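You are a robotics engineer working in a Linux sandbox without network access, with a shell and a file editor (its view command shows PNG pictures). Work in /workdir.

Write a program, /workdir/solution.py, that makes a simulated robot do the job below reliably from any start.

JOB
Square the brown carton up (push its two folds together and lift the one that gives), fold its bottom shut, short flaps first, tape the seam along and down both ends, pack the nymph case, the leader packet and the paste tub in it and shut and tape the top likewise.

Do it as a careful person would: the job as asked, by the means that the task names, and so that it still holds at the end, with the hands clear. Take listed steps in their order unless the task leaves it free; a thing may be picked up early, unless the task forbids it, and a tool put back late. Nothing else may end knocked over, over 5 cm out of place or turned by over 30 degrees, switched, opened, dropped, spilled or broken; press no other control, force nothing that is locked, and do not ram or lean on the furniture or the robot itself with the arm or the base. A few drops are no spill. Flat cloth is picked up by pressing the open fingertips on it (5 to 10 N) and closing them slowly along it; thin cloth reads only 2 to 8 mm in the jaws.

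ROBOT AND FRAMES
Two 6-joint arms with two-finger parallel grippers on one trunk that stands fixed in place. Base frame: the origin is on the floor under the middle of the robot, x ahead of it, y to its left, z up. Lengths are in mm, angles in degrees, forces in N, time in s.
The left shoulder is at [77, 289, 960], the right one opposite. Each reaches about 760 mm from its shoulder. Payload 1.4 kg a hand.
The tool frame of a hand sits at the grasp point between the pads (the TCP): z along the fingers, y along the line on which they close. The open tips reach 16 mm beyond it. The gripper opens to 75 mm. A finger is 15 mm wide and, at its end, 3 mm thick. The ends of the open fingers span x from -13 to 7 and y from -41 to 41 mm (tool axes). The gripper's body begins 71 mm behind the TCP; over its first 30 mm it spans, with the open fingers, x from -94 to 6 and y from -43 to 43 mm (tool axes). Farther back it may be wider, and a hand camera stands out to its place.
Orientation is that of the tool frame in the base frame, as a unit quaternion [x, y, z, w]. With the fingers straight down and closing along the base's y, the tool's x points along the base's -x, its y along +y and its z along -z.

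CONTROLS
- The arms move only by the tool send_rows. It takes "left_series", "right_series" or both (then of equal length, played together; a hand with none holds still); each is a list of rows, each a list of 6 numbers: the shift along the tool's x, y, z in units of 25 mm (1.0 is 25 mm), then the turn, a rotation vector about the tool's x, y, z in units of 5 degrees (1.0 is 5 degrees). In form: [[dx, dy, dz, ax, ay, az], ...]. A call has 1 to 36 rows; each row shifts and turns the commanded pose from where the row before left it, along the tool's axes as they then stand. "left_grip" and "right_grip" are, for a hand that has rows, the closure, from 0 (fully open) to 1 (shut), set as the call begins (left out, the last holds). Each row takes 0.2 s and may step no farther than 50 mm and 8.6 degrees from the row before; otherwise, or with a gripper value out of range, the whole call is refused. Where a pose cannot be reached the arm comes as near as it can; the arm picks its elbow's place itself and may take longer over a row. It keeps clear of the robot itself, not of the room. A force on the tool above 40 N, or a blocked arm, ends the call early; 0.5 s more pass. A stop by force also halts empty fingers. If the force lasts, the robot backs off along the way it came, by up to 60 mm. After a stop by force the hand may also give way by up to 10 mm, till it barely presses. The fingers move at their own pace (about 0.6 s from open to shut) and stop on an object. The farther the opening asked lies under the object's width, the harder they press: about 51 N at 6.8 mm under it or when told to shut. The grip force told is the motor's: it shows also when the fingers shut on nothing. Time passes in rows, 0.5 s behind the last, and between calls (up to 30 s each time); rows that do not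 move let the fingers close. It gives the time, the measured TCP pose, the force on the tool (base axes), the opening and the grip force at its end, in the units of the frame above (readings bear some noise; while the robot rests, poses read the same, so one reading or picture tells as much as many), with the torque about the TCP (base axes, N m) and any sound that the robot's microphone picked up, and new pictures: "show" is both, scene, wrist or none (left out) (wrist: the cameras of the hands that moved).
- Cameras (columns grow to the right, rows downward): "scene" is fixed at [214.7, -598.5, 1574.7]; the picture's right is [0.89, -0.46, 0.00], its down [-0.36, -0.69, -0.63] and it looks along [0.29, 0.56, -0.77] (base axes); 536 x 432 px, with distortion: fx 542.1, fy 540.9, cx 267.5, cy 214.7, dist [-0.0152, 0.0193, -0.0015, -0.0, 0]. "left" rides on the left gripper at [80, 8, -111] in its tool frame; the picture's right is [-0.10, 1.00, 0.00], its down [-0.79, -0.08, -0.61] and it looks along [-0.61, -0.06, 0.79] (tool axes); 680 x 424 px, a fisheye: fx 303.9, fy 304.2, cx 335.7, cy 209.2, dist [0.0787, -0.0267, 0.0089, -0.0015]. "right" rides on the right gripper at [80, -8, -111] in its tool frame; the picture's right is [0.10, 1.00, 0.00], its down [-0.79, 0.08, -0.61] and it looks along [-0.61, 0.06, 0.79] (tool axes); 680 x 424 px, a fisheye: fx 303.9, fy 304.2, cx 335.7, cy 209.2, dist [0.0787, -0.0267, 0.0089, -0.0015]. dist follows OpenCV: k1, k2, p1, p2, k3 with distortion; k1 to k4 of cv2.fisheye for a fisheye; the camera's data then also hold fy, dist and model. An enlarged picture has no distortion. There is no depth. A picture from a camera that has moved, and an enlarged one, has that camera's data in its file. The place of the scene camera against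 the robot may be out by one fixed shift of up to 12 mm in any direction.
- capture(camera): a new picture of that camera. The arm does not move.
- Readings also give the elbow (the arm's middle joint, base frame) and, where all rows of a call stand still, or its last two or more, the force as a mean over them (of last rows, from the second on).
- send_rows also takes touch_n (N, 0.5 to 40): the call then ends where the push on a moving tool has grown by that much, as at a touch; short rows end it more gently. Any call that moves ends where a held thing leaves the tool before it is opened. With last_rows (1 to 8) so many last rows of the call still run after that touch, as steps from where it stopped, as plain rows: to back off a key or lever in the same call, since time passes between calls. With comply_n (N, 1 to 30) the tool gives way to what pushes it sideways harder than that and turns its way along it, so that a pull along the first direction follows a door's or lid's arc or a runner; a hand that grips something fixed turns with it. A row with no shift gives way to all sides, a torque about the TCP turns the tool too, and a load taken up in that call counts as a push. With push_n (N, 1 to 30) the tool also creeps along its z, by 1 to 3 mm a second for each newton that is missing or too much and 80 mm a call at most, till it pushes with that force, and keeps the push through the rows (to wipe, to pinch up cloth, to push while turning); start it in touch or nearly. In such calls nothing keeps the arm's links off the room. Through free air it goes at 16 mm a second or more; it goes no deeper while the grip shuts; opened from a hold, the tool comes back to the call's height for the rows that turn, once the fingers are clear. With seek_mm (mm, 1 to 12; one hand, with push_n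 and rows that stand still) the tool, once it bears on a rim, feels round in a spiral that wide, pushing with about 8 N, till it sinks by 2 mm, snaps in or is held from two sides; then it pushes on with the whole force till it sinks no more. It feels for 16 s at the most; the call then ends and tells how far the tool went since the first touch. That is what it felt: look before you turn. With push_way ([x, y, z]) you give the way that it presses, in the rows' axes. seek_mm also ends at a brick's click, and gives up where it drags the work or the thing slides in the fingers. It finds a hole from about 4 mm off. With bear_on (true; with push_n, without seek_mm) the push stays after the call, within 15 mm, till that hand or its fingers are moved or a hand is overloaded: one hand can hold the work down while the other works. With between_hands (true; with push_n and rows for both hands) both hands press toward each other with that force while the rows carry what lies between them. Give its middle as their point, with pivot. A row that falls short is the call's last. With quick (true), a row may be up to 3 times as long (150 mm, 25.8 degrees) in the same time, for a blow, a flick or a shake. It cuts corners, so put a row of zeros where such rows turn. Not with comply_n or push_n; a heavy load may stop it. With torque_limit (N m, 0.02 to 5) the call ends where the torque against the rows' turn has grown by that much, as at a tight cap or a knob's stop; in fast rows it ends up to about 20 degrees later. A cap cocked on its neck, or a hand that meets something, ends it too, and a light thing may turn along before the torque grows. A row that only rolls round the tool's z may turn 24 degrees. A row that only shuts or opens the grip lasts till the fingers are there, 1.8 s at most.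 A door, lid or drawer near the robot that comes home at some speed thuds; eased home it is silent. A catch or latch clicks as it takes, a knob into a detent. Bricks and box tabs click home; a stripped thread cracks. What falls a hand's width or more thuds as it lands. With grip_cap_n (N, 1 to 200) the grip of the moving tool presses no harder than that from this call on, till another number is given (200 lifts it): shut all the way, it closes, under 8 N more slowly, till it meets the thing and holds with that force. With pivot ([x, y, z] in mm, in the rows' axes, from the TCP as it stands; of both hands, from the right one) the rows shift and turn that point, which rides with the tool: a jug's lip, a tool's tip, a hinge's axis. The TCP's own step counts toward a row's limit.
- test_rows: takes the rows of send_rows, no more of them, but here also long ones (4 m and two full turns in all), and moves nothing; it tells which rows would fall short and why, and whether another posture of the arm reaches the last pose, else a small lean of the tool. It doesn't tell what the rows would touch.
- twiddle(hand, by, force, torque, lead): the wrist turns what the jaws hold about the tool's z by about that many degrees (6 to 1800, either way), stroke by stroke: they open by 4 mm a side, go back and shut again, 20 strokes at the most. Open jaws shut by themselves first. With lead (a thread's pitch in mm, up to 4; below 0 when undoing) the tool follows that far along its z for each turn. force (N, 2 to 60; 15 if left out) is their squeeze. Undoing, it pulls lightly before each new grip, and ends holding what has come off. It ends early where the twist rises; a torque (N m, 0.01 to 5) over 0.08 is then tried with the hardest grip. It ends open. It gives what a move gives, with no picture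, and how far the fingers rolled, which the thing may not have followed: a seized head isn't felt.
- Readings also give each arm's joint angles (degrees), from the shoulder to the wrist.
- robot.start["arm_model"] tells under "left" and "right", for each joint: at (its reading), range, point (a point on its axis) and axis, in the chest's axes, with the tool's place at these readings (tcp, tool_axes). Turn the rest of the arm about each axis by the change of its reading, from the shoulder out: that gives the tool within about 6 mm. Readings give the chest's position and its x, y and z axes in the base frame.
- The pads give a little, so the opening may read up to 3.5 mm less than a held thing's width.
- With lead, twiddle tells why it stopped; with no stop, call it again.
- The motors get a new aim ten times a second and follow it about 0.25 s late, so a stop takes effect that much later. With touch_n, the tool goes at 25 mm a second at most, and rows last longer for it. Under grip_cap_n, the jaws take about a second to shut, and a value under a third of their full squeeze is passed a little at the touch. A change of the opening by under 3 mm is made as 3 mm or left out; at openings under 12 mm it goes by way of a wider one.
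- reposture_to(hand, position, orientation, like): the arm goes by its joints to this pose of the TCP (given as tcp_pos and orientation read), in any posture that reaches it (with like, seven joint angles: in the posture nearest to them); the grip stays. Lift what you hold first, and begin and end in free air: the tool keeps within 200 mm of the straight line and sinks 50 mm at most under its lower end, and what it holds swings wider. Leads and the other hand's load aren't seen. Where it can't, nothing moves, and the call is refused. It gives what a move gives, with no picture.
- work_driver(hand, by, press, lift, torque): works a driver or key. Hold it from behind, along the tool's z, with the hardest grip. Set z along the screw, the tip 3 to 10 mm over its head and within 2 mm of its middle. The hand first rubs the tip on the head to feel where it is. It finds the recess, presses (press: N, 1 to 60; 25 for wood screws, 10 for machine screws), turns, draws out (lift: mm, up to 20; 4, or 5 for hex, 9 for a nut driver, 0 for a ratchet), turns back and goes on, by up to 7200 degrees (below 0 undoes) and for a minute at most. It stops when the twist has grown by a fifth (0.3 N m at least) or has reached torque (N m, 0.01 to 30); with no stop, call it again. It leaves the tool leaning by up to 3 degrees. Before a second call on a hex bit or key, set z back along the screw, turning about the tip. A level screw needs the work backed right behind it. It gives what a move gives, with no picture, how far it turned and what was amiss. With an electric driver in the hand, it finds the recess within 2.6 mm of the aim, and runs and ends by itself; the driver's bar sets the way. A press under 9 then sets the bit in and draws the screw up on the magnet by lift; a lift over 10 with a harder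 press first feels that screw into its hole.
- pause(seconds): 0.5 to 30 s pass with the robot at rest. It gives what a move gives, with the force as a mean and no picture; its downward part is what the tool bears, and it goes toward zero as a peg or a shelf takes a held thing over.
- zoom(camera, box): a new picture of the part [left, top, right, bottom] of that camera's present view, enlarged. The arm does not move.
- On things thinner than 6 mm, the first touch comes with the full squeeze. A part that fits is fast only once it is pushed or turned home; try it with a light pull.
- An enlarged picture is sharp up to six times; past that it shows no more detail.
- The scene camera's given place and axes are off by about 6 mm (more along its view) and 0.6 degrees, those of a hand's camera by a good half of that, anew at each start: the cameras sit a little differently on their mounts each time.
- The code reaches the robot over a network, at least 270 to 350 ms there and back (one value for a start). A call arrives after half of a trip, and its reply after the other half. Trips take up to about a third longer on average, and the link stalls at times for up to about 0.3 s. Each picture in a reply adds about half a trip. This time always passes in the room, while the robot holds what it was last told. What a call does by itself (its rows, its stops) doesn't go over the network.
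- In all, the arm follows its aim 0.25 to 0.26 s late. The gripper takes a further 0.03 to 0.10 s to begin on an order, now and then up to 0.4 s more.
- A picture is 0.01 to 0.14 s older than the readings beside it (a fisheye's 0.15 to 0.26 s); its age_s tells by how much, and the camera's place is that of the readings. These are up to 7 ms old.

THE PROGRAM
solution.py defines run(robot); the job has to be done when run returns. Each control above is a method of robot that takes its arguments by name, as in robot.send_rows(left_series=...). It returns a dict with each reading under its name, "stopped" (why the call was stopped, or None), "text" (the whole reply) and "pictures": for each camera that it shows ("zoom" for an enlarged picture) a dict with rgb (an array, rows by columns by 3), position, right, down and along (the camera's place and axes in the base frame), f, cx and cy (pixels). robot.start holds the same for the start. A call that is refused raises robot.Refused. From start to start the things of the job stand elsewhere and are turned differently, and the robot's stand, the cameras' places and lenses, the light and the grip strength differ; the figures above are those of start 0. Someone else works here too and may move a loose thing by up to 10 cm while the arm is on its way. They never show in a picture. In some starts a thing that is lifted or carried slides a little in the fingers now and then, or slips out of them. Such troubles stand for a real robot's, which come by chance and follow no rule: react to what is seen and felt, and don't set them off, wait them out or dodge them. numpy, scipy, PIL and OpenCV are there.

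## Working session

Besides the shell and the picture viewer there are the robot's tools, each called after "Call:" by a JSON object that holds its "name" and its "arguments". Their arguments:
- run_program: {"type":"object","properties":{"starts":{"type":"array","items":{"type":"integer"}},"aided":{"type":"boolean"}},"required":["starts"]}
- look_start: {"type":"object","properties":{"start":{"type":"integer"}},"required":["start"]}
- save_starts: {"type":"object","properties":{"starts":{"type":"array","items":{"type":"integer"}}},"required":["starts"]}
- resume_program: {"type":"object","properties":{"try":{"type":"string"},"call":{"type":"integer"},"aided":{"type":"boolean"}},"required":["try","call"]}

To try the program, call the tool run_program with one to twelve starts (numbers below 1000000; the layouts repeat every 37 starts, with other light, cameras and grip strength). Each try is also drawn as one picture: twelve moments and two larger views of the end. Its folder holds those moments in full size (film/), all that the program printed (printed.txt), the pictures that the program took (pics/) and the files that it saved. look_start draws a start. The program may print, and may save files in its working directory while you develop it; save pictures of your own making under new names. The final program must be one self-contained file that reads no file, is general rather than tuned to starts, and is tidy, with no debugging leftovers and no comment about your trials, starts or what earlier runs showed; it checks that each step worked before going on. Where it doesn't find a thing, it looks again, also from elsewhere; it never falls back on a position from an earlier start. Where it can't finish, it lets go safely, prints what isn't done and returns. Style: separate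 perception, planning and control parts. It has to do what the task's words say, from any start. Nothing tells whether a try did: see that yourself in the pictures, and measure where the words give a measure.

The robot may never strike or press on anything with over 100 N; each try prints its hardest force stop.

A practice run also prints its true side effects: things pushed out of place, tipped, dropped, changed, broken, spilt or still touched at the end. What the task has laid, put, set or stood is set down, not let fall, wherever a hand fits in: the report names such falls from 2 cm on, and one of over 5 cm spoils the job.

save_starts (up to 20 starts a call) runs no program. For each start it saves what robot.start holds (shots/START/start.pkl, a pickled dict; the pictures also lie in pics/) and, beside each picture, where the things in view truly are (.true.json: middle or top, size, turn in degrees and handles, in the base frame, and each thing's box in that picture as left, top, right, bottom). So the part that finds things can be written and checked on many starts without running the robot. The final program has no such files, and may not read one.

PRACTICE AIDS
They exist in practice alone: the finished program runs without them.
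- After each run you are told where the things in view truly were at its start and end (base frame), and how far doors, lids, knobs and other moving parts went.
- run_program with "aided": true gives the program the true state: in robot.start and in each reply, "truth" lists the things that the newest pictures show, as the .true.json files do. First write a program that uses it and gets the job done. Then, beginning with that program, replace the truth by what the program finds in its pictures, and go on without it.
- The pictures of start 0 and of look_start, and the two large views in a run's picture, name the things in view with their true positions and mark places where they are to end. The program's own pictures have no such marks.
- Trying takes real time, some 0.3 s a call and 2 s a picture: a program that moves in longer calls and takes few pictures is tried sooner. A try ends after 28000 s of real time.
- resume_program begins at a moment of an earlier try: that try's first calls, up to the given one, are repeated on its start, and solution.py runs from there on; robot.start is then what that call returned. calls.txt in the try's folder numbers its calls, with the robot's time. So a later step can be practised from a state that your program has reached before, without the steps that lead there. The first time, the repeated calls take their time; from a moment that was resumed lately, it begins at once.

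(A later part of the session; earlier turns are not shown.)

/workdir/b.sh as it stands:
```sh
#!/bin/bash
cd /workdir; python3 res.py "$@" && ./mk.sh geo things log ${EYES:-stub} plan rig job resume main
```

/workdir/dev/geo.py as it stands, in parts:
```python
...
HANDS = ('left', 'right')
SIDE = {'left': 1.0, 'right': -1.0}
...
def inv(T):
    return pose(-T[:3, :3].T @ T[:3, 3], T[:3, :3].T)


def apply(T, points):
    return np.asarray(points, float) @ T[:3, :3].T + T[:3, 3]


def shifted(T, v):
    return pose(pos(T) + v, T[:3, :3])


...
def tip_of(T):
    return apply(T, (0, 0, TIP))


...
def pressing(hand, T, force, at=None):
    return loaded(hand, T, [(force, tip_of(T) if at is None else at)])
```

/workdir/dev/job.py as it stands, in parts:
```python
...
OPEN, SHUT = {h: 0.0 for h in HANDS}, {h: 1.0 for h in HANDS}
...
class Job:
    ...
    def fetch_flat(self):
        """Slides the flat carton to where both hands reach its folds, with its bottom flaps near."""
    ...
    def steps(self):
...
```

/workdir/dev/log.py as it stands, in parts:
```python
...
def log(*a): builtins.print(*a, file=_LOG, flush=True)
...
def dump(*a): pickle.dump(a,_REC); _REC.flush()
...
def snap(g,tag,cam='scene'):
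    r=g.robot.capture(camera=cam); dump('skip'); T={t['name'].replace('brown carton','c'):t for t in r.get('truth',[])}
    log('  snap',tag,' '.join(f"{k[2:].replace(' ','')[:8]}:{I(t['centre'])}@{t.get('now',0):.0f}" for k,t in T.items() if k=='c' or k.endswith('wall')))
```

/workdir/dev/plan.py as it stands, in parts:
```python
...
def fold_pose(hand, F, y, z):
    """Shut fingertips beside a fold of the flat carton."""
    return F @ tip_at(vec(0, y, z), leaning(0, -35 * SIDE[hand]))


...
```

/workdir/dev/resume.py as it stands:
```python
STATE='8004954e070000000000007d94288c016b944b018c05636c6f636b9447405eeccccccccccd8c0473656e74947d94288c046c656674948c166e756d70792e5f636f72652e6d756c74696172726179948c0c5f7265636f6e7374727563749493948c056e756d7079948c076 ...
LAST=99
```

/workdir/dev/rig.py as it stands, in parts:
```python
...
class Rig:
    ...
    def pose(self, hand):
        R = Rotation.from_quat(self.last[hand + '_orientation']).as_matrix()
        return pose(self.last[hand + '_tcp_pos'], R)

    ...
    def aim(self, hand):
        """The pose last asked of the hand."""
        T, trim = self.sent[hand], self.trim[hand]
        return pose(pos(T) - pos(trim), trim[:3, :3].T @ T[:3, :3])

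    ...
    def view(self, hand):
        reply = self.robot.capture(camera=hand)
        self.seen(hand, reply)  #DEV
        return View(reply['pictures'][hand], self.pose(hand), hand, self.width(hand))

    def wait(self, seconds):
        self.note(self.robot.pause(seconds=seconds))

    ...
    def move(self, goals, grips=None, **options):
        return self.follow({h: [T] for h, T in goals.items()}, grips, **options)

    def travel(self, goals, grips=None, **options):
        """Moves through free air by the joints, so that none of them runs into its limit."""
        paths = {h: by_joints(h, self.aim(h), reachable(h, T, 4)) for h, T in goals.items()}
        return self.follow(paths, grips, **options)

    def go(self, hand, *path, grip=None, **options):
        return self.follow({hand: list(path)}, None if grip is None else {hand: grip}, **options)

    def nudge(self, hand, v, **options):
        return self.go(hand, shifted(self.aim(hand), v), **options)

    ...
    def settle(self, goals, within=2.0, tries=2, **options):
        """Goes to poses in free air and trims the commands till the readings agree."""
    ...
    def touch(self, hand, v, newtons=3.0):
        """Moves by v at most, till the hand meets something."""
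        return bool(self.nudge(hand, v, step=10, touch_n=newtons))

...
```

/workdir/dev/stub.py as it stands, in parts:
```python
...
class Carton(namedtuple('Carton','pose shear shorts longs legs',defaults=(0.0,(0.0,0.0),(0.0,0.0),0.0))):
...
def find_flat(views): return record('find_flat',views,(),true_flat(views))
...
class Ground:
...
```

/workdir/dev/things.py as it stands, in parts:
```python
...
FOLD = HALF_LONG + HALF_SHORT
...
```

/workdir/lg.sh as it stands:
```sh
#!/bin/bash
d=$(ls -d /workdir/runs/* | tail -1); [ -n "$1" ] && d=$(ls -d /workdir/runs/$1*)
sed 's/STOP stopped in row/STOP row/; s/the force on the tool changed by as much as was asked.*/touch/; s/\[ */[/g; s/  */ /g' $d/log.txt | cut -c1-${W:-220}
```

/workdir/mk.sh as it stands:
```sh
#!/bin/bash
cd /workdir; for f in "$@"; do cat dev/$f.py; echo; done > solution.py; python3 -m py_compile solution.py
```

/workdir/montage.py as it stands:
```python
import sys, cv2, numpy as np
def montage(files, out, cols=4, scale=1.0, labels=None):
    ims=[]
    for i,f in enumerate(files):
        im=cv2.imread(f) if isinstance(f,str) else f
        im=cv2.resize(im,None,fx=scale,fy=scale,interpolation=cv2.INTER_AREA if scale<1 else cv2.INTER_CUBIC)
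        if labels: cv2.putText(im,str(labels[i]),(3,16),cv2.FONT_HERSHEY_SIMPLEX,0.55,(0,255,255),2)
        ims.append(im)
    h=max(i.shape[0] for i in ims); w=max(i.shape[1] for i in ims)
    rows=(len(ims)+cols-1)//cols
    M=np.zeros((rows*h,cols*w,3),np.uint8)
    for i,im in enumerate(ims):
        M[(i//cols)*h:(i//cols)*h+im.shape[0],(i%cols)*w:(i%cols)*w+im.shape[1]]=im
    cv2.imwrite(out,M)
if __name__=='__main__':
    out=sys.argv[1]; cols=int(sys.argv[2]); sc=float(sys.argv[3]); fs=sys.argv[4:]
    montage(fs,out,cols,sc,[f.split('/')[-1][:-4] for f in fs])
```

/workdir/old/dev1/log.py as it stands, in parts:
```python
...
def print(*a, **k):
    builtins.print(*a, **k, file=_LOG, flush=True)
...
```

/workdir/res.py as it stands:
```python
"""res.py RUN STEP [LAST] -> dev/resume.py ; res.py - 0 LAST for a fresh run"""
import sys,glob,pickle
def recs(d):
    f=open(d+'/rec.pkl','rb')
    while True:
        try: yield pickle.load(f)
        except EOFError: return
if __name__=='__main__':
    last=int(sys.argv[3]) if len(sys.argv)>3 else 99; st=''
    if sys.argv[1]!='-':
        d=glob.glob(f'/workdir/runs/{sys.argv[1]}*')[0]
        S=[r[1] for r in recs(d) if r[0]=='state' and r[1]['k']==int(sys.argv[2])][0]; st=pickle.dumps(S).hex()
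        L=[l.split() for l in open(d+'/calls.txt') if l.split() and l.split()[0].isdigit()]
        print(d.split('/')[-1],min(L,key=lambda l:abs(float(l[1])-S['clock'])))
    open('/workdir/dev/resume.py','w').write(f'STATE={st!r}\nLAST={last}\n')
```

```bash
cd /workdir; W=170 ./lg.sh | awk '/^folds/{p=1} p' | head -30; ls runs/060*/pics | tail -8; python3 montage.py view/m.png 3 1 $(ls runs/060*/pics/*.png | tail -3)
```

```text
folds 176,-3 -161,1 169,-3 -155,22
#177 open_folds l 424,241,739 d3,3,-2 r0,0,1 F0,4,6 w0 m51 r 423,-106,760 d1,-10,-9 r-3,-1,1 F1,-6,0 w0 m54 
 snap 18 :422,136,736@0 rightwal:422,-34,746@2 leftwall:422,166,741@2 backwall:422,-3,751@178
#179 open_folds r 424,-105,769 d2,-12,-13 r-4,-1,1 F1,-7,-2 w0 m54 
 snap 28 :422,136,739@0 leftwall:422,167,743@2 rightwal:422,-33,754@2 backwall:422,-3,758@178
#181 open_folds r 423,-100,788 d1,-16,-14 r-5,-2,1 F0,-10,-1 w0 m54 
 snap 38 :422,139,745@0 leftwall:422,170,747@2 rightwal:421,-29,769@2 backwall:421,1,771@178
#183 open_folds r 422,-95,804 d0,-24,-18 r-7,-1,2 F1,-13,1 w0 m54 
 snap 48 :421,141,749@0 leftwall:421,171,750@2 rightwal:420,-27,780@2 backwall:420,4,781@178
#184 open_folds r 419,-88,818 d-3,-32,-21 r-9,-1,2 F0,-17,2 w0 m54 
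 snap 58 :420,145,753@0 leftwall:421,176,753@2 rightwal:418,-21,791@2 backwall:418,10,791@178
#186 open_folds r 416,-80,826 d-6,-42,-26 r-12,-1,2 F0,-21,3 w0 m52 
 snap 68 :419,149,755@0 leftwall:420,180,754@2 rightwal:415,-16,798@2 backwall:416,15,797@178
#188 open_folds r 412,-71,835 d-10,-53,-27 r-15,0,2 F-2,-26,6 w0 m51 
 snap 78 :419,154,757@0 leftwall:420,185,756@2 rightwal:413,-10,804@2 backwall:414,21,802@178
#190 open_folds r 410,-62,842 d-12,-66,-27 r-19,0,2 F-3,-31,8 w0 m50 
 snap 88 :418,160,759@0 leftwall:419,191,757@2 rightwal:411,-3,809@2 backwall:412,28,807@178
#192 open_folds r 404,-54,841 d-18,-81,-30 r-22,1,2 F-4,-34,9 w0 m50 
 snap 98 :417,166,759@0 leftwall:419,196,757@2 rightwal:405,3,808@2 backwall:408,34,806@178
#194 open_folds r 398,-48,837 d-24,-97,-33 r-26,2,3 F-5,-38,9 w0 m49 
 snap end :415,170,758@0 leftwall:418,201,756@2 rightwal:400,7,805@2 backwall:403,38,803@178
 snap end :415,170,758@0 leftwall:418,201,756@2 rightwal:400,7,805@2 backwall:403,38,803@178
 snap end :415,170,758@0 leftwall:418,201,756@2 rightwal:400,7,805@2 backwall:403,38,803@178
!! Traceback (most recent call last):
 File "solution.py", line 1309, in run
 try: step()
 ~~~~^^
 File "solution.py", line 1147, in square
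 F = self.open_folds(self.fetch_flat(), height)
 File "solution.py", line 1136, in open_folds
150_scene.json
150_scene.png
152_scene.json
152_scene.png
153_left.json
153_left.png
154_right.json
154_right.png
```

View /workdir/view/m.png

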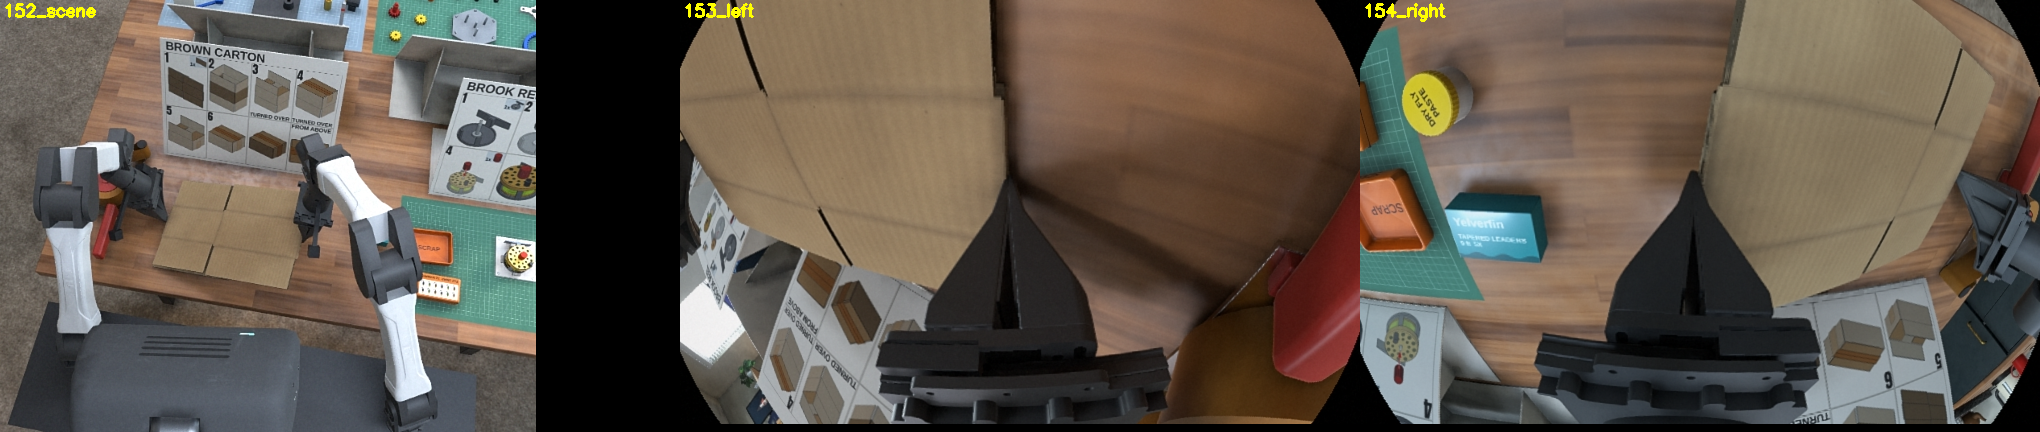

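```bash
cd /workdir; cat > dev/exp.py <<'E'
def experiment(job):
    rig=job.rig; F=job.fetch_flat()
    def beside(clear, z): return {h: fold_pose(h, F, SIDE[h] * (FOLD + clear), z) for h in HANDS}
    def tip(hand): return apply(inv(F), tip_of(rig.pose(hand)))[1:]
    rig.travel(beside(20, 90), SHUT)
    for ll,rl in ((6,5),(2,5),(4,7),(6,3),(4,5),(2,7),(8,5),(6,7),(4,3),(4,9)):
        rig.settle(beside(20, 18), tries=1); fl={}
        for h, lift in (('left', ll), ('right', rl)):
            rig.touch(h, -35 * Z); fl[h]=tip(h)[1]
            level = fl[h] + lift
            rig.go(h, beside(14, level + 4)[h], step=8)
            rig.go(h, beside(8, level + 2)[h], step=8)
            rig.nudge(h, Z * (level - tip(h)[1]) - 3 * SIDE[h] * F[:3, 1])
        rig.touch('right', 32 * F[:3, 1])
        tips = {h: tip(h) for h in HANDS}; out=[]
        for force, lift in ((5, 0), (10, 0), (12, 6), (15, 12), (15, 24)):
            goals = {h: fold_pose(h, F, *tips[h] + (0, lift * (h == 'right'))) for h in HANDS}
            pushes = {h: -SIDE[h] * force * F[:3, 1] - 2 * Z * (h == 'left') for h in HANDS}
            rig.move({h: pressing(h, goals[h], pushes[h]) for h in HANDS}, step=4, turn=2)
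            out.append('%.1f/%.1f/%.0f'%(tip('left')[1]-fl['left'],tip('right')[1]-fl['right'],tip('left')[0]-tip('right')[0]))
        log('TRIAL',ll,rl,'floor %.1f %.1f'%(fl['left'],fl['right']),'start %.1f/%.1f/%.0f'%(tips['left'][1]-fl['left'],tips['right'][1]-fl['right'],tips['left'][0]-tips['right'][0]),*out)
        snap(rig,'up')
        rig.move({h:fold_pose(h,F,*tips[h]+(0,3)) for h in HANDS},step=6,turn=2)
        rig.move({h:fold_pose(h,F,tips[h][0]+15*SIDE[h],18) for h in HANDS},step=8)
        v=[rig.view('left')]; snap(rig,'rest'); F=find_flat(v)
E
cat > dev/main.py <<'E'
def run(robot):
    import traceback
    job=Job(robot); steps=job.steps(); first=0
    if STATE:
        S=pickle.loads(bytes.fromhex(STATE)); first=S['k']
        job.rig.sent,job.rig.trim=S['sent'],S['trim']; job.gun.home=S['home']
        for k,v in S['bench'].items(): setattr(job.bench,k,v)
        if job.bench.carton is not None: job.bench.carton=Carton(*job.bench.carton)
        job.bench.ground=Ground.__new__(Ground); job.bench.ground.__dict__=S['ground']
    if 'experiment' in globals(): steps[first]=('exp',lambda: experiment(job))
    for k,(name,step) in list(enumerate(steps))[first:LAST]:
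        b=job.bench
        if k:
            job.rig.wait(0.5)
            dump('state',dict(k=k,clock=job.rig.last['clock'],sent=job.rig.sent,trim=job.rig.trim,home=job.gun.home,ground=b.ground.__dict__,bench=dict(flat=b.flat,gun=b.gun,carton=None if b.carton is None else tuple(b.carton),spot=b.spot,items=b.items)))
        log('==',k,name)
        try: step()
        except Exception: log('!!',traceback.format_exc()[-600:]); print('failed',name); return
    log('== done')
E
sed -i 's/plan rig job resume main/plan rig job $EXP resume main/' b.sh; EXP=exp ./b.sh 057 1 2
```

```text
057_start10 ['73', '123.7', 's', 'pause']
```

Call:
{"name": "resume_program", "arguments": {"try": "057_start10", "call": 73, "aided": true}}

```text
start 10: the program ran to its end; ended at 131 s after 3 calls; force stops 0; side effects: none; picture: runs/061_start10/film.png
truly, at the start (base frame, mm): nymph case middle [603.0, -208.0, 743.0], turned 153.0 degrees; brown carton inside top [395.0, 180.0, 803.0], turned -90.0 degrees; leader packet middle [381.0, -120.0, 744.0], turned 108.0 degrees; paste tub middle [294.0, -128.0, 746.0], turned -130.0 degrees; brown carton left bottom flap middle [358.0, 210.0, 738.0], turned to 0.0 degrees (shut 90.0, open 0.0); brown carton front bottom flap middle [354.0, 180.0, 732.0], turned to 0.0 degrees (shut 90.0, open 0.0); brown carton left wall middle [435.0, 210.0, 738.0], turned to 2.0 degrees (shut 90.0, open 0.0); brown carton back bottom flap middle [354.0, 40.0, 741.0], turned to 0.0 degrees (shut 90.0, open 0.0); brown carton back wall middle [435.0, 40.0, 741.0], turned to 178.0 degrees (shut 90.0, open 0.0); brown carton left top flap middle [512.0, 210.0, 738.0], turned to 0.0 degrees (shut 90.0, open 0.0); brown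 carton front top flap middle [516.0, 180.0, 732.0], turned to 0.0 degrees (shut 90.0, open 0.0); red tape gun middle [454.0, 415.0, 759.0], turned 0.0 degrees; brown carton back top flap middle [516.0, 40.0, 741.0], turned to 0.0 degrees (shut 90.0, open 0.0); scrap tray middle [460.0, -355.0, 741.0], turned -87.0 degrees; carton leaflet middle [699.0, 110.0, 863.0], turned -90.0 degrees
truly, at the end (base frame, mm): brown carton middle [435.0, 180.0, 732.0], turned -90.0 degrees; nymph case middle [362.0, -377.0, 743.0], turned 89.0 degrees; brown carton inside top [395.0, 180.0, 803.0], turned -90.0 degrees; leader packet middle [477.0, -218.0, 744.0], turned 85.0 degrees; brown carton right bottom flap middle [358.0, 10.0, 734.0], turned to -0.0 degrees (shut 90.0, open 0.0); brown carton back bottom flap middle [354.0, 40.0, 741.0], turned to 0.0 degrees (shut 90.0, open 0.0); brown carton left bottom flap middle [358.0, 210.0, 738.0], turned to 0.0 degrees (shut 90.0, open 0.0); brown carton right wall middle [435.0, 10.0, 734.0], turned to 2.0 degrees (shut 90.0, open 0.0); brown carton front bottom flap middle [354.0, 180.0, 732.0], turned to 0.0 degrees (shut 90.0, open 0.0); brown carton back wall middle [435.0, 40.0, 741.0], turned to 178.0 degrees (shut 90.0, open 0.0); brown carton left wall middle [435.0, 210.0, 738.0], turned to 2.0 degrees (shut 90.0, open 0.0); brown carton right top flap middle [512.0, 10.0, 734.0], turned to -0.0 degrees (shut 90.0, open 0.0); brown carton back top flap middle [516.0, 40.0, 741.0], turned to 0.0 degrees (shut 90.0, open 0.0); brown carton left top flap middle [512.0, 210.0, 738.0], turned to 0.0 degrees (shut 90.0, open 0.0); brown carton front top flap middle [516.0, 180.0, 732.0], turned to 0.0 degrees (shut 90.0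, open 0.0); red tape gun middle [454.0, 415.0, 759.0], turned 0.0 degrees
truly, parts that move: brown carton left bottom flap turns from 90 (shut) to 0 (open) degrees: 0 at the start, 0 to 0 on the way, 0 at the end; brown carton front bottom flap turns from 90 (shut) to 0 (open) degrees: 0 at the start, 0 to 0 on the way, 0 at the end; brown carton left wall turns from 90 (shut) to 0 (open) degrees: 2 at the start, 2 to 2 on the way, 2 at the end; brown carton back bottom flap turns from 90 (shut) to 0 (open) degrees: 0 at the start, 0 to 0 on the way, 0 at the end; brown carton back wall turns from 90 (shut) to 0 (open) degrees: 178 at the start, 178 to 178 on the way, 178 at the end; brown carton left top flap turns from 90 (shut) to 0 (open) degrees: 0 at the start, 0 to 0 on the way, 0 at the end; brown carton front top flap turns from 90 (shut) to 0 (open) degrees: 0 at the start, 0 to 0 on the way, 0 at the end; brown carton back top flap turns from 90 (shut) to 0 (open) degrees: 0 at the start, 0 to 0 on the way, 0 at the end
failed exp
```

```bash
cd /workdir; W=230 ./lg.sh | grep "TRIAL\|snap\|!" | sed -E 's/snap (up|rest).*(@[0-9]+) .*/\1 \2/' | paste -sd' ' | sed 's/TRIAL/\n/g'
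```

```text
!! ~~~~~~~~^^^^^^^^^^^^^^^^^^^^^^^^^^^^^^^^^^^^^^^^^^
```

```bash
cd /workdir; tail -12 runs/061*/log.txt
```

```text
                 ~~~~^^
  File "solution.py", line 743, in <lambda>
    for look in (lambda: self.watch(target, hands), lambda: self.watch(target, hands, slant=35, distance=330),
                         ~~~~~~~~~~^^^^^^^^^^^^^^^
  File "solution.py", line 722, in watch
    return [self.rig.view(h) for h in hands]
            ~~~~~~~~~~~~~^^^
  File "solution.py", line 595, in view
    self.seen(hand, reply)  #DEV
    ^^^^^^^^^
AttributeError: 'Rig' object has no attribute 'seen'
```

```bash
cd /workdir; sed -i '1i Rig.seen=seen' dev/main.py; EXP=exp ./b.sh 057 1 2
```

```text
057_start10 ['73', '123.7', 's', 'pause']
```

Call:
{"name": "resume_program", "arguments": {"try": "057_start10", "call": 73, "aided": true}}

```text
start 10: the program ran to its end; ended at 443 s after 224 calls; force stops 0; side effects: swap gun is still touched; picture: runs/062_start10/film.png
truly, at the start (base frame, mm): nymph case middle [603.0, -208.0, 743.0], turned 153.0 degrees; brown carton inside top [395.0, 180.0, 803.0], turned -90.0 degrees; leader packet middle [381.0, -120.0, 744.0], turned 108.0 degrees; paste tub middle [294.0, -128.0, 746.0], turned -130.0 degrees; brown carton left bottom flap middle [358.0, 210.0, 738.0], turned to 0.0 degrees (shut 90.0, open 0.0); brown carton front bottom flap middle [354.0, 180.0, 732.0], turned to 0.0 degrees (shut 90.0, open 0.0); brown carton left wall middle [435.0, 210.0, 738.0], turned to 2.0 degrees (shut 90.0, open 0.0); brown carton back bottom flap middle [354.0, 40.0, 741.0], turned to 0.0 degrees (shut 90.0, open 0.0); brown carton back wall middle [435.0, 40.0, 741.0], turned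 to 178.0 degrees (shut 90.0, open 0.0); brown carton left top flap middle [512.0, 210.0, 738.0], turned to 0.0 degrees (shut 90.0, open 0.0); brown carton front top flap middle [516.0, 180.0, 732.0], turned to 0.0 degrees (shut 90.0, open 0.0); red tape gun middle [454.0, 415.0, 759.0], turned 0.0 degrees; brown carton back top flap middle [516.0, 40.0, 741.0], turned to 0.0 degrees (shut 90.0, open 0.0); scrap tray middle [460.0, -355.0, 741.0], turned -87.0 degrees; carton leaflet middle [699.0, 110.0, 863.0], turned -90.0 degrees
truly, at the end (base frame, mm): brown carton middle [457.0, 345.0, 732.0], turned -96.0 degrees; nymph case middle [362.0, -377.0, 743.0], turned 89.0 degrees; brown carton inside top [417.0, 349.0, 803.0], turned -96.0 degrees; leader packet middle [477.0, -218.0, 744.0], turned 85.0 degrees; paste tub middle [362.0, -240.0, 746.0], turned -153.0 degrees; brown carton left wall middle [460.0, 375.0, 738.0], turned to 2.0 degrees (shut 90.0, open 0.0); red tape gun middle [467.0, 491.0, 759.0], turned 17.0 degrees; brown carton left bottom flap middle [383.0, 383.0, 738.0], turned to 0.0 degrees (shut 90.0, open 0.0); brown carton left top flap middle [537.0, 367.0, 738.0], turned to 0.0 degrees (shut 90.0, open 0.0); brown carton right wall middle [438.0, 176.0, 734.0], turned to 2.0 degrees (shut 90.0, open 0.0); brown carton front bottom flap middle [376.0, 354.0, 732.0], turned to 0.2 degrees (shut 90.0, open 0.0); brown carton front top flap middle [538.0, 337.0, 732.0], turned to 0.0 degrees (shut 90.0, open 0.0); brown carton right bottom flap middle [361.0, 184.0, 734.0], turned to 0.2 degrees (shut 90.0, open 0.0); brown carton back wall middle [442.0, 206.0, 741.0], turned to 178.0 degrees (shut 90.0, open 0.0); brown carton back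 bottom flap middle [361.0, 215.0, 741.0], turned to 0.0 degrees (shut 90.0, open 0.0); brown carton back top flap middle [523.0, 197.0, 741.0], turned to 0.0 degrees (shut 90.0, open 0.0)
truly, parts that move: brown carton left bottom flap turns from 90 (shut) to 0 (open) degrees: 0 at the start, 0 to 0 on the way, 0 at the end; brown carton front bottom flap turns from 90 (shut) to 0 (open) degrees: 0 at the start, 0 to 0.2 on the way, 0.2 at the end; brown carton left wall turns from 90 (shut) to 0 (open) degrees: 2 at the start, 2 to 2.1 on the way, 2 at the end; brown carton back bottom flap turns from 90 (shut) to 0 (open) degrees: 0 at the start, 0 to 0 on the way, 0 at the end; brown carton back wall turns from 90 (shut) to 0 (open) degrees: 178 at the start, 177.9 to 178 on the way, 178 at the end; brown carton left top flap turns from 90 (shut) to 0 (open) degrees: 0 at the start, 0 to 0 on the way, 0 at the end; brown carton front top flap turns from 90 (shut) to 0 (open) degrees: 0 at the start, 0 to 0 on the way, 0 at the end; brown carton back top flap turns from 90 (shut) to 0 (open) degrees: 0 at the start, 0 to 0 on the way, 0 at the end
```

```bash
cd /workdir; W=230 ./lg.sh | grep "TRIAL\|snap\|!" | sed -E 's/snap (up|rest).*wall?:[-0-9,]*(@[0-9]+).*/\1 \2/' | paste -sd' ' | sed 's/TRIAL/\n/g'
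```

```text
 6 5 floor -2.4 -2.3 start 5.1/6.5/333 4.1/7.2/329 4.4/7.6/327 5.0/11.7/325 5.4/18.8/323 5.4/31.4/322  up @178  rest @178 
 2 5 floor -2.1 -1.7 start 1.3/3.2/335 1.0/1.7/331 1.6/2.3/328 1.9/5.6/326 2.1/11.3/325 2.1/23.0/325  up @178  rest @178 
 4 7 floor -1.6 -1.5 start 4.2/6.2/336 5.5/7.1/330 14.4/16.8/300 17.5/23.2/288 22.1/35.9/275 22.2/47.5/273  up @178  rest @178 
 6 3 floor -1.2 -1.1 start 6.7/1.6/331 10.0/6.4/315 18.1/13.8/292 22.0/22.0/281 26.6/32.8/268 27.1/45.5/267  up @178  rest @178 
 4 5 floor 12.3 -0.6 start 3.9/5.1/321 6.2/10.1/306 14.0/18.2/280 17.5/26.7/270 23.6/37.0/256 24.0/50.2/253  up @178  rest @178 
 2 7 floor 17.5 0.4 start 2.1/6.8/316 3.1/12.9/296 11.8/22.3/270 16.7/28.9/260 21.7/41.5/246 21.9/53.5/243  up @178  rest @178 
 8 5 floor 15.2 10.0 start 7.6/6.1/314 8.8/13.9/291 18.9/22.8/266 21.3/33.4/254 29.5/46.3/240 29.7/59.0/238  up @178  rest @178 
 6 7 floor 15.2 1.2 start 5.6/6.3/315 7.9/13.2/294 17.5/20.5/270 21.5/30.6/258 29.1/41.5/244 29.5/55.6/241  up @178  rest @178 
 4 3 floor 17.6 2.0 start 3.9/1.4/318 8.0/6.2/299 19.7/17.0/271 23.2/22.3/261 28.9/35.6/246 29.1/49.6/243  up @178  rest @178 #415 experiment l 458,416,761 d-3,-2,0 r-1,1,0 F-3,-4,4 w0 m12 r 420,47,759 d-2,2,-2 r0,-1,0 F-2,-1,0 w0 m61 !left hand ou row 1 (row 1: joint 4 at its end (1 is at the shoulder); short by 6.0 mm and 0.0 degrees)  #418 experiment l 456,414,762 d-5,-4,1 r-3,1,0 F4,2,0 w0 m12 !left hand ou row 1 (row 1: joint 4 at its end (1 is at the shoulder); short by 6.0 mm and 0.0 degrees)  #419 experiment l 459,418,763 d-3,-4,0 r-2,1,0 F-4,-3,0 w0 m10 !left hand ou row 1 (row 1: joint 4 at its end (1 is at the shoulder); short by 6.0 mm and 0.0 degrees)  
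 4 9 floor 18.7 3.4 start 1.9/7.3/300 4.1/11.9/273 12.1/22.7/245 16.2/27.9/235 20.5/40.7/220 21.4/55.9/217  up @178  rest @178
```

```bash
cd /workdir; for r in 006 007 008 009 010 011; do echo "=== $r"; cat runs/$r*/log.txt runs/$r*/printed.txt 2>/dev/null | grep -v "^#" | cut -c1-130 | head -14; done; grep -n "^def pressing" -A16 runs/012*/solution.py
```

```text
=== 006
   T nopic back t=0 back wall=178 c inside=[395.0, 130.0, 803.0] yaw-90.0 tiltNone c=[435.0, 130.0, 732.0] yaw-90.0 tilt0 front b=
   T  back t=0 back wall=178 c inside=[395.0, 130.0, 803.0] yaw-90.0 tiltNone c=[435.0, 130.0, 732.0] yaw-90.0 tilt0 front b=0 fro
   T  back t=0 back wall=178 c inside=[395.0, 130.0, 803.0] yaw-90.0 tiltNone c=[435.0, 130.0, 732.0] yaw-90.0 tilt0 front b=0 fro
   T  back b=0 back t=0 back wall=178 c inside=[395.0, 130.0, 803.0] yaw-90.0 tiltNone c=[435.0, 130.0, 732.0] yaw-90.0 tilt0 fron
   T nopic back b=0 back t=0 back wall=178 c inside=[395.0, 130.0, 803.0] yaw-90.0 tiltNone c=[435.0, 130.0, 732.0] yaw-90.0 tilt0
   T 6 back b=0 back t=0 back wall=178 c inside=[395.0, 131.0, 803.0] yaw-90.0 tiltNone c=[435.0, 131.0, 732.0] yaw-90.0 tilt0 fro
   T 12 back t=0 back wall=178 c inside=[395.0, 131.0, 803.0] yaw-90.0 tiltNone c=[435.0, 131.0, 732.0] yaw-90.0 tilt0 front b=0 f
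   T 25 back t=0 back wall=178 c inside=[395.0, 131.0, 803.0] yaw-90.0 tiltNone c=[435.0, 131.0, 732.0] yaw-90.0 tilt0 front b=0 f
   T 45 back t=0 back wall=178 c inside=[395.0, 131.0, 803.0] yaw-90.0 tiltNone c=[435.0, 131.0, 732.0] yaw-90.0 tilt0 front b=0 f
   T 70 back b=0 back t=0 back wall=178 c inside=[395.0, 131.0, 803.0] yaw-90.0 tiltNone c=[435.0, 131.0, 732.0] yaw-90.0 tilt0 fr
   T 90 back b=0 back t=0 back wall=178 c inside=[395.0, 131.0, 803.0] yaw-90.0 tiltNone c=[435.0, 131.0, 732.0] yaw-90.0 tilt0 fr
   T rel back b=0 back wall=178 c inside=[395.0, 131.0, 803.0] yaw-90.0 tiltNone c=[435.0, 131.0, 732.0] yaw-90.0 tilt0 front b=0 
   T 5s back b=0 back wall=178 c inside=[395.0, 131.0, 803.0] yaw-90.0 tiltNone c=[435.0, 131.0, 732.0] yaw-90.0 tilt0 front b=0 f
=== 007
   T  walls 2/-/178 | b l/r/f/b 0/-/0/0 | t l/r/f/b 0/-/0/0 | gun=[454, 415, 759] y0 t0
   T  walls 2/-/178 | b l/r/f/b 0/-/0/0 | t l/r/f/b 0/-/0/0 | gun=[454, 415, 759] y0 t0
   T  walls 2/-/178 | b l/r/f/b 0/-/0/0 | t l/r/f/b 0/-/0/0 | gun=[454, 415, 759] y0 t0
   T  walls 2/-/178 | b l/r/f/b 0/-/0/0 | t l/r/f/b 0/-/0/0 | gun=[454, 415, 759] y0 t0
   T  walls 2/-/178 | b l/r/f/b 0/-/0/0 | t l/r/f/b 0/-/0/0 | gun=[454, 415, 759] y0 t0
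   T  walls 2/-/178 | b l/r/f/b 0/-/0/0 | t l/r/f/b 0/-/0/0 | gun=[454, 415, 759] y0 t0
   T 6 walls 2/-/178 | b l/r/f/b 0/-/0/0 | t l/r/f/b 0/-/0/0 | gun=[454, 415, 759] y0 t0
   T 12 walls 2/-/178 | b l/r/f/b 0/-/0/0 | t l/r/f/b 0/-/0/0 | gun=[454, 415, 759] y0 t0
   T 25 walls 2/-/178 | b l/r/f/b 0/-/0/0 | t l/r/f/b 0/-/0/0 | gun=[454, 415, 759] y0 t0
   T 45 walls 2/-/178 | b l/r/f/b 0/-/0/0 | t l/r/f/b 0/-/-0/0 | gun=[454, 415, 759] y0 t0
   T 70 walls 2/-/178 | b l/r/f/b 0/-0/0/0 | t l/r/f/b 0/-/-0/0 | gun=[454, 415, 759] y0 t0
   T 90 walls 2/-/178 | b l/r/f/b 0/-/0/0 | t l/r/f/b 0/-/-0/0 | gun=[454, 415, 759] y0 t0
   T rel walls 2/-/178 | b l/r/f/b 0/-0/0/0 | t l/r/f/b 0/-/0/0 | gun=[454, 415, 759] y0 t0
   T 5s walls 2/-/178 | b l/r/f/b 0/-0/-0/0 | t l/r/f/b 0/-/0/0 | gun=[454, 415, 759] y0 t0
=== 008
=== 009
config 45 45 1 6
   T  walls 2.0/2.0/178.0 | b l/r/f/b 0.0/-0.0/0.0/0.0 | t l/r/f/b 0.0/-0.0/0.0/0.0 | c=[435, 180, 732] y-90 t0
   T  walls 2.0/2.0/178.0 | b l/r/f/b 0.0/-0.0/0.0/0.0 | t l/r/f/b 0.0/-0.0/0.0/0.0 | c=[435, 180, 732] y-90 t0
   T  walls 2.0/2.0/178.0 | b l/r/f/b 0.0/-0.0/0.0/0.0 | t l/r/f/b 0.0/-0.0/0.0/0.0 | gun=[454, 415, 759] y0 t0
   T  walls 2.0/2.0/178.0 | b l/r/f/b 0.0/-0.0/0.0/0.0 | t l/r/f/b 0.0/-0.0/0.0/0.0 | c=[435, 180, 732] y-90 t0
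   T  walls 2.0/2.0/178.0 | b l/r/f/b 0.0/-0.0/0.0/0.0 | t l/r/f/b 0.0/-0.0/0.0/0.0 | gun=[453, 429, 759] y-1 t0
config 0 0 1 1
   T  walls 2.0/2.0/178.0 | b l/r/f/b 0.0/0.0/0.0/0.0 | t l/r/f/b 0.0/0.0/0.0/0.0 | c=[437, 178, 733] y-91 t1
   T  walls 2.0/2.0/178.0 | b l/r/f/b 0.0/0.0/0.0/0.0 | t l/r/f/b 0.0/0.0/0.0/0.0 | c=[436, 178, 733] y-91 t1
   T  walls 2.0/2.0/178.0 | b l/r/f/b 0.0/0.1/0.1/0.0 | t l/r/f/b 0.0/0.0/0.1/0.0 | c=[436, 177, 733] y-91 t1
   T  walls 2.0/2.0/178.0 | b l/r/f/b 0.0/0.4/0.1/-0.1 | t l/r/f/b -0.0/0.3/0.4/-0.0 | c=[436, 90, 732] y-90 t0
   T  walls 2.0/2.0/178.0 | b l/r/f/b 0.0/0.4/0.1/-0.1 | t l/r/f/b -/0.2/0.4/-0.0 | c=[446, 11, 732] y-89 t0 | gun=[453, 429, 759]
config 45 0 1 1
   T  walls 2.0/2.0/178.0 | b l/r/f/b 0.0/0.4/0.1/-0.1 | t l/r/f/b -0.0/0.2/-/-0.0 | c=[448, 9, 732] y-90 t0
=== 010
{'left': np.float64(735.4935672913762), 'right': np.float64(729.8935672913761)}
{'left': np.float64(734.4935672913762), 'right': np.float64(729.8935672913761)}
   T  walls 2.0/2.0/178.0 | b l/r/f/b 0.0/-0.0/0.0/0.0 | t l/r/f/b 0.0/-0.0/0.0/0.0 | gun=[454, 415, 759] y0 t0
config 5
   T  walls 8.0/8.0/172.0 | b l/r/f/b 0.0/-0.0/0.0/0.0 | t l/r/f/b 0.0/-0.0/0.0/0.0 | gun=[454, 415, 759] y0 t0
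=== 011
   T  walls 2.0/2.0/178.0 | b l/r/f/b 0.0/-0.0/0.0/0.0 | t l/r/f/b 0.0/-0.0/0.0/0.0 | gun=[454, 415, 759] y0 t0
   T  walls 2.0/2.0/178.0 | b l/r/f/b 0.0/0.0/0.0/0.0 | t l/r/f/b 0.0/0.0/0.0/0.0 | gun=[454, 415, 759] y0 t0
   T 20 walls 2.0/2.0/178.0 | b l/r/f/b 0.0/0.0/0.0/0.0 | t l/r/f/b 0.0/0.0/0.0/0.0 | gun=[454, 415, 759] y0 t0
   T 40 walls 2.0/2.0/178.0 | b l/r/f/b 0.0/0.0/0.0/0.0 | t l/r/f/b 0.0/0.0/0.0/0.0 | gun=[454, 415, 759] y0 t0
   T 65 walls 2.0/2.0/178.0 | b l/r/f/b 0.0/0.0/0.0/0.0 | t l/r/f/b 0.0/0.0/0.0/0.0 | gun=[454, 415, 759] y0 t0
   T 90 walls 2.0/2.0/178.0 | b l/r/f/b 0.0/0.0/0.0/0.0 | t l/r/f/b 0.0/0.0/0.0/0.0 | gun=[454, 415, 759] y0 t0
   T 90 walls 2.0/2.0/178.0 | b l/r/f/b 0.0/0.0/0.0/0.0 | t l/r/f/b 0.0/0.0/0.0/0.0 | gun=[454, 415, 759] y0 t0
   T back walls 2.0/2.0/178.0 | b l/r/f/b 0.0/0.0/0.0/0.0 | t l/r/f/b 0.0/0.0/0.0/0.0 | gun=[454, 415, 759] y0 t0
   T 10s walls 2.0/2.0/178.0 | b l/r/f/b 0.0/0.0/0.0/0.0 | t l/r/f/b 0.0/0.0/0.0/0.0 | gun=[454, 415, 759] y0 t0
Traceback (most recent call last):
65:def pressing(h, p, R, push, lever=vec(0, 0, 0)):
66-    """the command with which the hand stands at (p, R) and pushes with that force, at p + lever"""
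67-    q, _ = ik(h, p, R)
68-    tau = jac(h, q).T @ np.r_[push, np.cross(lever / 1000, push)]
69-    return fk(h, q + np.degrees(tau / STIFF))[:2]
70-
71-import builtins
72-_LOG = open('log.txt', 'w')
73-def print(*a, **k):
74-    builtins.print(*a, **k, file=_LOG, flush=True)
75-def project(pic, P):
76-    P = np.atleast_2d(np.asarray(P, float)) - np.asarray(pic['position'], float)
77-    c = P @ np.array([pic['right'], pic['down'], pic['along']], float).T
78-    x, y = c[:, 0] / c[:, 2], c[:, 1] / c[:, 2]
79-    d = pic.get('dist')
80-    if d is not None and pic.get('model') == 'fisheye':
81-        r = np.hypot(c[:, 0], c[:, 1]) + 1e-9; t = np.arctan2(r, c[:, 2])
```

```bash
cd /workdir; cat > dev/exp.py <<'E'
def experiment(job):
    rig=job.rig; F=job.fetch_flat()
    def beside(clear, z): return {h: fold_pose(h, F, SIDE[h] * (FOLD + clear), z) for h in HANDS}
    def tip(hand): return apply(inv(F), tip_of(rig.pose(hand)))[1:]
    rig.travel(beside(16, 90), SHUT); fl={}
    rig.settle(beside(16, 18), tries=1)
    for h in HANDS:
        rig.touch(h, -35 * Z); fl[h]=tip(h)[1]; rig.go(h,beside(16,14)[h])
    log('FLOOR',fl)
    for ll,rl in [(l,r) for r in (5,4,6,3,7) for l in (1,3,5)]:
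        lv={'left':fl['left']+ll,'right':fl['right']+rl}
        rig.move(beside(20,14)); 
        rig.move({h:beside(12,lv[h]+2)[h] for h in HANDS},step=8)
        for k in range(2): rig.move({h:shifted(rig.aim(h),Z*(lv[h]-tip(h)[1])-4*SIDE[h]*F[:3,1]) for h in HANDS},step=8)
        rig.move({h:shifted(rig.aim(h),Z*(lv[h]-tip(h)[1])-12*SIDE[h]*F[:3,1]) for h in HANDS},step=4)
        tips = {h: apply(inv(F),tip_of(rig.aim(h)))[1:]+(5*SIDE[h],0) for h in HANDS}
        def st(): return '%.1f/%.1f/%.0f'%(tip('left')[1]-fl['left'],tip('right')[1]-fl['right'],tip('left')[0]-tip('right')[0])
        out=[st()]
        for force, lift in ((5, 0), (12, 0), (18, 5), (20, 24)):
            goals = {h: fold_pose(h, F, *tips[h] + (0, lift * (h == 'right'))) for h in HANDS}
            pushes = {h: -SIDE[h] * force * F[:3, 1] - 1 * Z * (h == 'left') for h in HANDS}
            rig.move({h: pressing(h, goals[h], pushes[h]) for h in HANDS}, step=4, turn=2)
            out.append(st())
            if tip('left')[0]-tip('right')[0]<305: break
        log('TRIAL',ll,rl,*out)
        snap(rig,'up')
        rig.move({h:fold_pose(h,F,*tips[h]+(0,3 if tip('left')[0]-tip('right')[0]>305 else 20)) for h in HANDS},step=6,turn=2)
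        rig.move(beside(20,22),step=8)
    snap(rig,'rest')
E
EXP=exp ./b.sh 057 1 2
```

```text
057_start10 ['73', '123.7', 's', 'pause']
```

Call:
{"name": "resume_program", "arguments": {"try": "057_start10", "call": 73, "aided": true}}

```text
start 10: the program ran to its end; ended at 455 s after 210 calls; force stops 0; side effects: none; picture: runs/063_start10/film.png
truly, at the start (base frame, mm): nymph case middle [603.0, -208.0, 743.0], turned 153.0 degrees; brown carton inside top [395.0, 180.0, 803.0], turned -90.0 degrees; leader packet middle [381.0, -120.0, 744.0], turned 108.0 degrees; paste tub middle [294.0, -128.0, 746.0], turned -130.0 degrees; brown carton left bottom flap middle [358.0, 210.0, 738.0], turned to 0.0 degrees (shut 90.0, open 0.0); brown carton front bottom flap middle [354.0, 180.0, 732.0], turned to 0.0 degrees (shut 90.0, open 0.0); brown carton left wall middle [435.0, 210.0, 738.0], turned to 2.0 degrees (shut 90.0, open 0.0); brown carton back bottom flap middle [354.0, 40.0, 741.0], turned to 0.0 degrees (shut 90.0, open 0.0); brown carton back wall middle [435.0, 40.0, 741.0], turned to 178.0 degrees (shut 90.0, open 0.0); brown carton left top flap middle [512.0, 210.0, 738.0], turned to 0.0 degrees (shut 90.0, open 0.0); brown carton front top flap middle [516.0, 180.0, 732.0], turned to 0.0 degrees (shut 90.0, open 0.0); red tape gun middle [454.0, 415.0, 759.0], turned 0.0 degrees; brown carton back top flap middle [516.0, 40.0, 741.0], turned to 0.0 degrees (shut 90.0, open 0.0); scrap tray middle [460.0, -355.0, 741.0], turned -87.0 degrees; carton leaflet middle [699.0, 110.0, 863.0], turned -90.0 degrees
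truly, at the end (base frame, mm): brown carton middle [454.0, 123.0, 732.0], turned -91.0 degrees; nymph case middle [362.0, -377.0, 743.0], turned 89.0 degrees; brown carton inside top [414.0, 124.0, 803.0], turned -91.0 degrees; leader packet middle [477.0, -218.0, 744.0], turned 85.0 degrees; paste tub middle [362.0, -240.0, 746.0], turned -153.0 degrees; brown carton right wall middle [449.0, -47.0, 734.0], turned to 2.0 degrees (shut 90.0, open 0.0); brown carton left wall middle [454.0, 153.0, 738.0], turned to 2.0 degrees (shut 90.0, open 0.0); brown carton left bottom flap middle [377.0, 155.0, 738.0], turned to 0.1 degrees (shut 90.0, open 0.0); brown carton right bottom flap middle [372.0, -45.0, 734.0], turned to 0.2 degrees (shut 90.0, open 0.0); brown carton back wall middle [450.0, -17.0, 741.0], turned to 178.0 degrees (shut 90.0, open 0.0); brown carton left top flap middle [532.0, 151.0, 738.0], turned to 0.0 degrees (shut 90.0, open 0.0); brown carton back bottom flap middle [369.0, -15.0, 741.0], turned to 0.0 degrees (shut 90.0, open 0.0); brown carton front bottom flap middle [372.0, 125.0, 732.0], turned to 0.3 degrees (shut 90.0, open 0.0); brown carton back top flap middle [531.0, -19.0, 741.0], turned to 0.0 degrees (shut 90.0, open 0.0); red tape gun middle [454.0, 415.0, 759.0], turned 0.0 degrees; brown carton front top flap middle [535.0, 121.0, 732.0], turned to 0.4 degrees (shut 90.0, open 0.0)
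truly, parts that move: brown carton left bottom flap turns from 90 (shut) to 0 (open) degrees: 0 at the start, 0 to 0.1 on the way, 0.1 at the end; brown carton front bottom flap turns from 90 (shut) to 0 (open) degrees: 0 at the start, 0 to 0.3 on the way, 0.3 at the end; brown carton left wall turns from 90 (shut) to 0 (open) degrees: 2 at the start, 2 to 13.6 on the way, 2 at the end; brown carton back bottom flap turns from 90 (shut) to 0 (open) degrees: 0 at the start, 0 to 0 on the way, 0 at the end; brown carton back wall turns from 90 (shut) to 0 (open) degrees: 178 at the start, 166.4 to 178 on the way, 178 at the end; brown carton left top flap turns from 90 (shut) to 0 (open) degrees: 0 at the start, 0 to 0 on the way, 0 at the end; brown carton front top flap turns from 90 (shut) to 0 (open) degrees: 0 at the start, 0 to 0.5 on the way, 0.4 at the end; brown carton back top flap turns from 90 (shut) to 0 (open) degrees: 0 at the start, 0 to 0 on the way, 0 at the end
```

```bash
cd /workdir; W=230 ./lg.sh | grep "TRIAL\|snap\|!\|FLOOR" | sed -E 's/snap (up|rest).*wall?:([-0-9,]*@[0-9]+).*/\1 \2/' | paste -sd' ' | sed 's/TRIAL/\n/g' | cut -c1-200
```

```text
FLOOR {'left': np.float64(-2.603466173308675), 'right': np.float64(-2.085595081159454)} 
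 1 5 -0.4/2.3/332 -0.2/3.6/332 0.3/3.8/327 0.8/7.2/324 0.7/26.6/322  up 433,-13,756@178 
 3 5 0.0/3.7/333 1.4/5.2/332 2.4/6.8/328 2.7/8.8/324 1.5/28.0/323  up 434,-13,757@178 
 5 5 3.3/3.7/333 4.7/4.5/331 5.5/5.8/328 6.2/8.2/324 6.3/28.9/321  up 437,-11,765@168 
 1 4 -0.3/2.6/332 1.0/3.6/332 2.2/3.5/328 1.5/7.6/324 1.8/27.6/323  up 437,-13,756@178 
 3 4 0.1/3.3/333 1.6/4.6/332 2.4/6.1/328 3.1/9.1/325 2.2/28.0/323  up 439,-13,756@178 
 5 4 4.0/2.7/332 11.1/9.5/317 20.9/18.9/286  up 435,-4,741@178 
 1 6 -0.4/4.9/332 -0.2/5.8/331 0.3/6.4/328 0.7/11.6/324 1.1/31.0/321  up 442,-11,764@168 
 3 6 0.9/4.9/333 1.8/5.5/332 3.4/6.3/328 3.4/9.4/325 3.3/30.9/321  up 443,-12,764@168 
 5 6 2.0/5.6/332 3.0/6.7/331 3.0/8.3/328 3.3/10.7/324 4.1/32.0/320  up 445,-11,765@168 
 1 3 -0.6/2.7/332 -0.4/3.7/332 0.2/5.1/328 0.7/7.2/325 0.8/27.1/323  up 447,-13,755@178 
 3 3 1.0/1.3/332 1.7/2.1/331 1.7/2.7/327 2.4/5.8/324 2.5/26.0/320  up 450,-15,759@178 
 5 3 1.6/1.3/331 2.5/1.1/330 2.8/2.3/327 3.5/7.0/324 3.3/27.3/321  up 451,-14,758@178 
 1 7 -0.4/6.8/332 1.2/7.7/332 1.5/8.9/328 1.8/12.0/324 1.8/35.9/320  up 453,-11,768@166 
 3 7 0.5/5.7/333 2.3/7.0/332 3.0/9.2/328 3.5/11.7/324 3.1/32.9/320  up 454,-12,767@167 
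 5 7 1.5/6.3/332 2.3/7.1/331 3.1/9.0/327 3.0/13.0/324 3.9/32.2/320  up 455,-13,765@168  rest 450,-17,741@178
```

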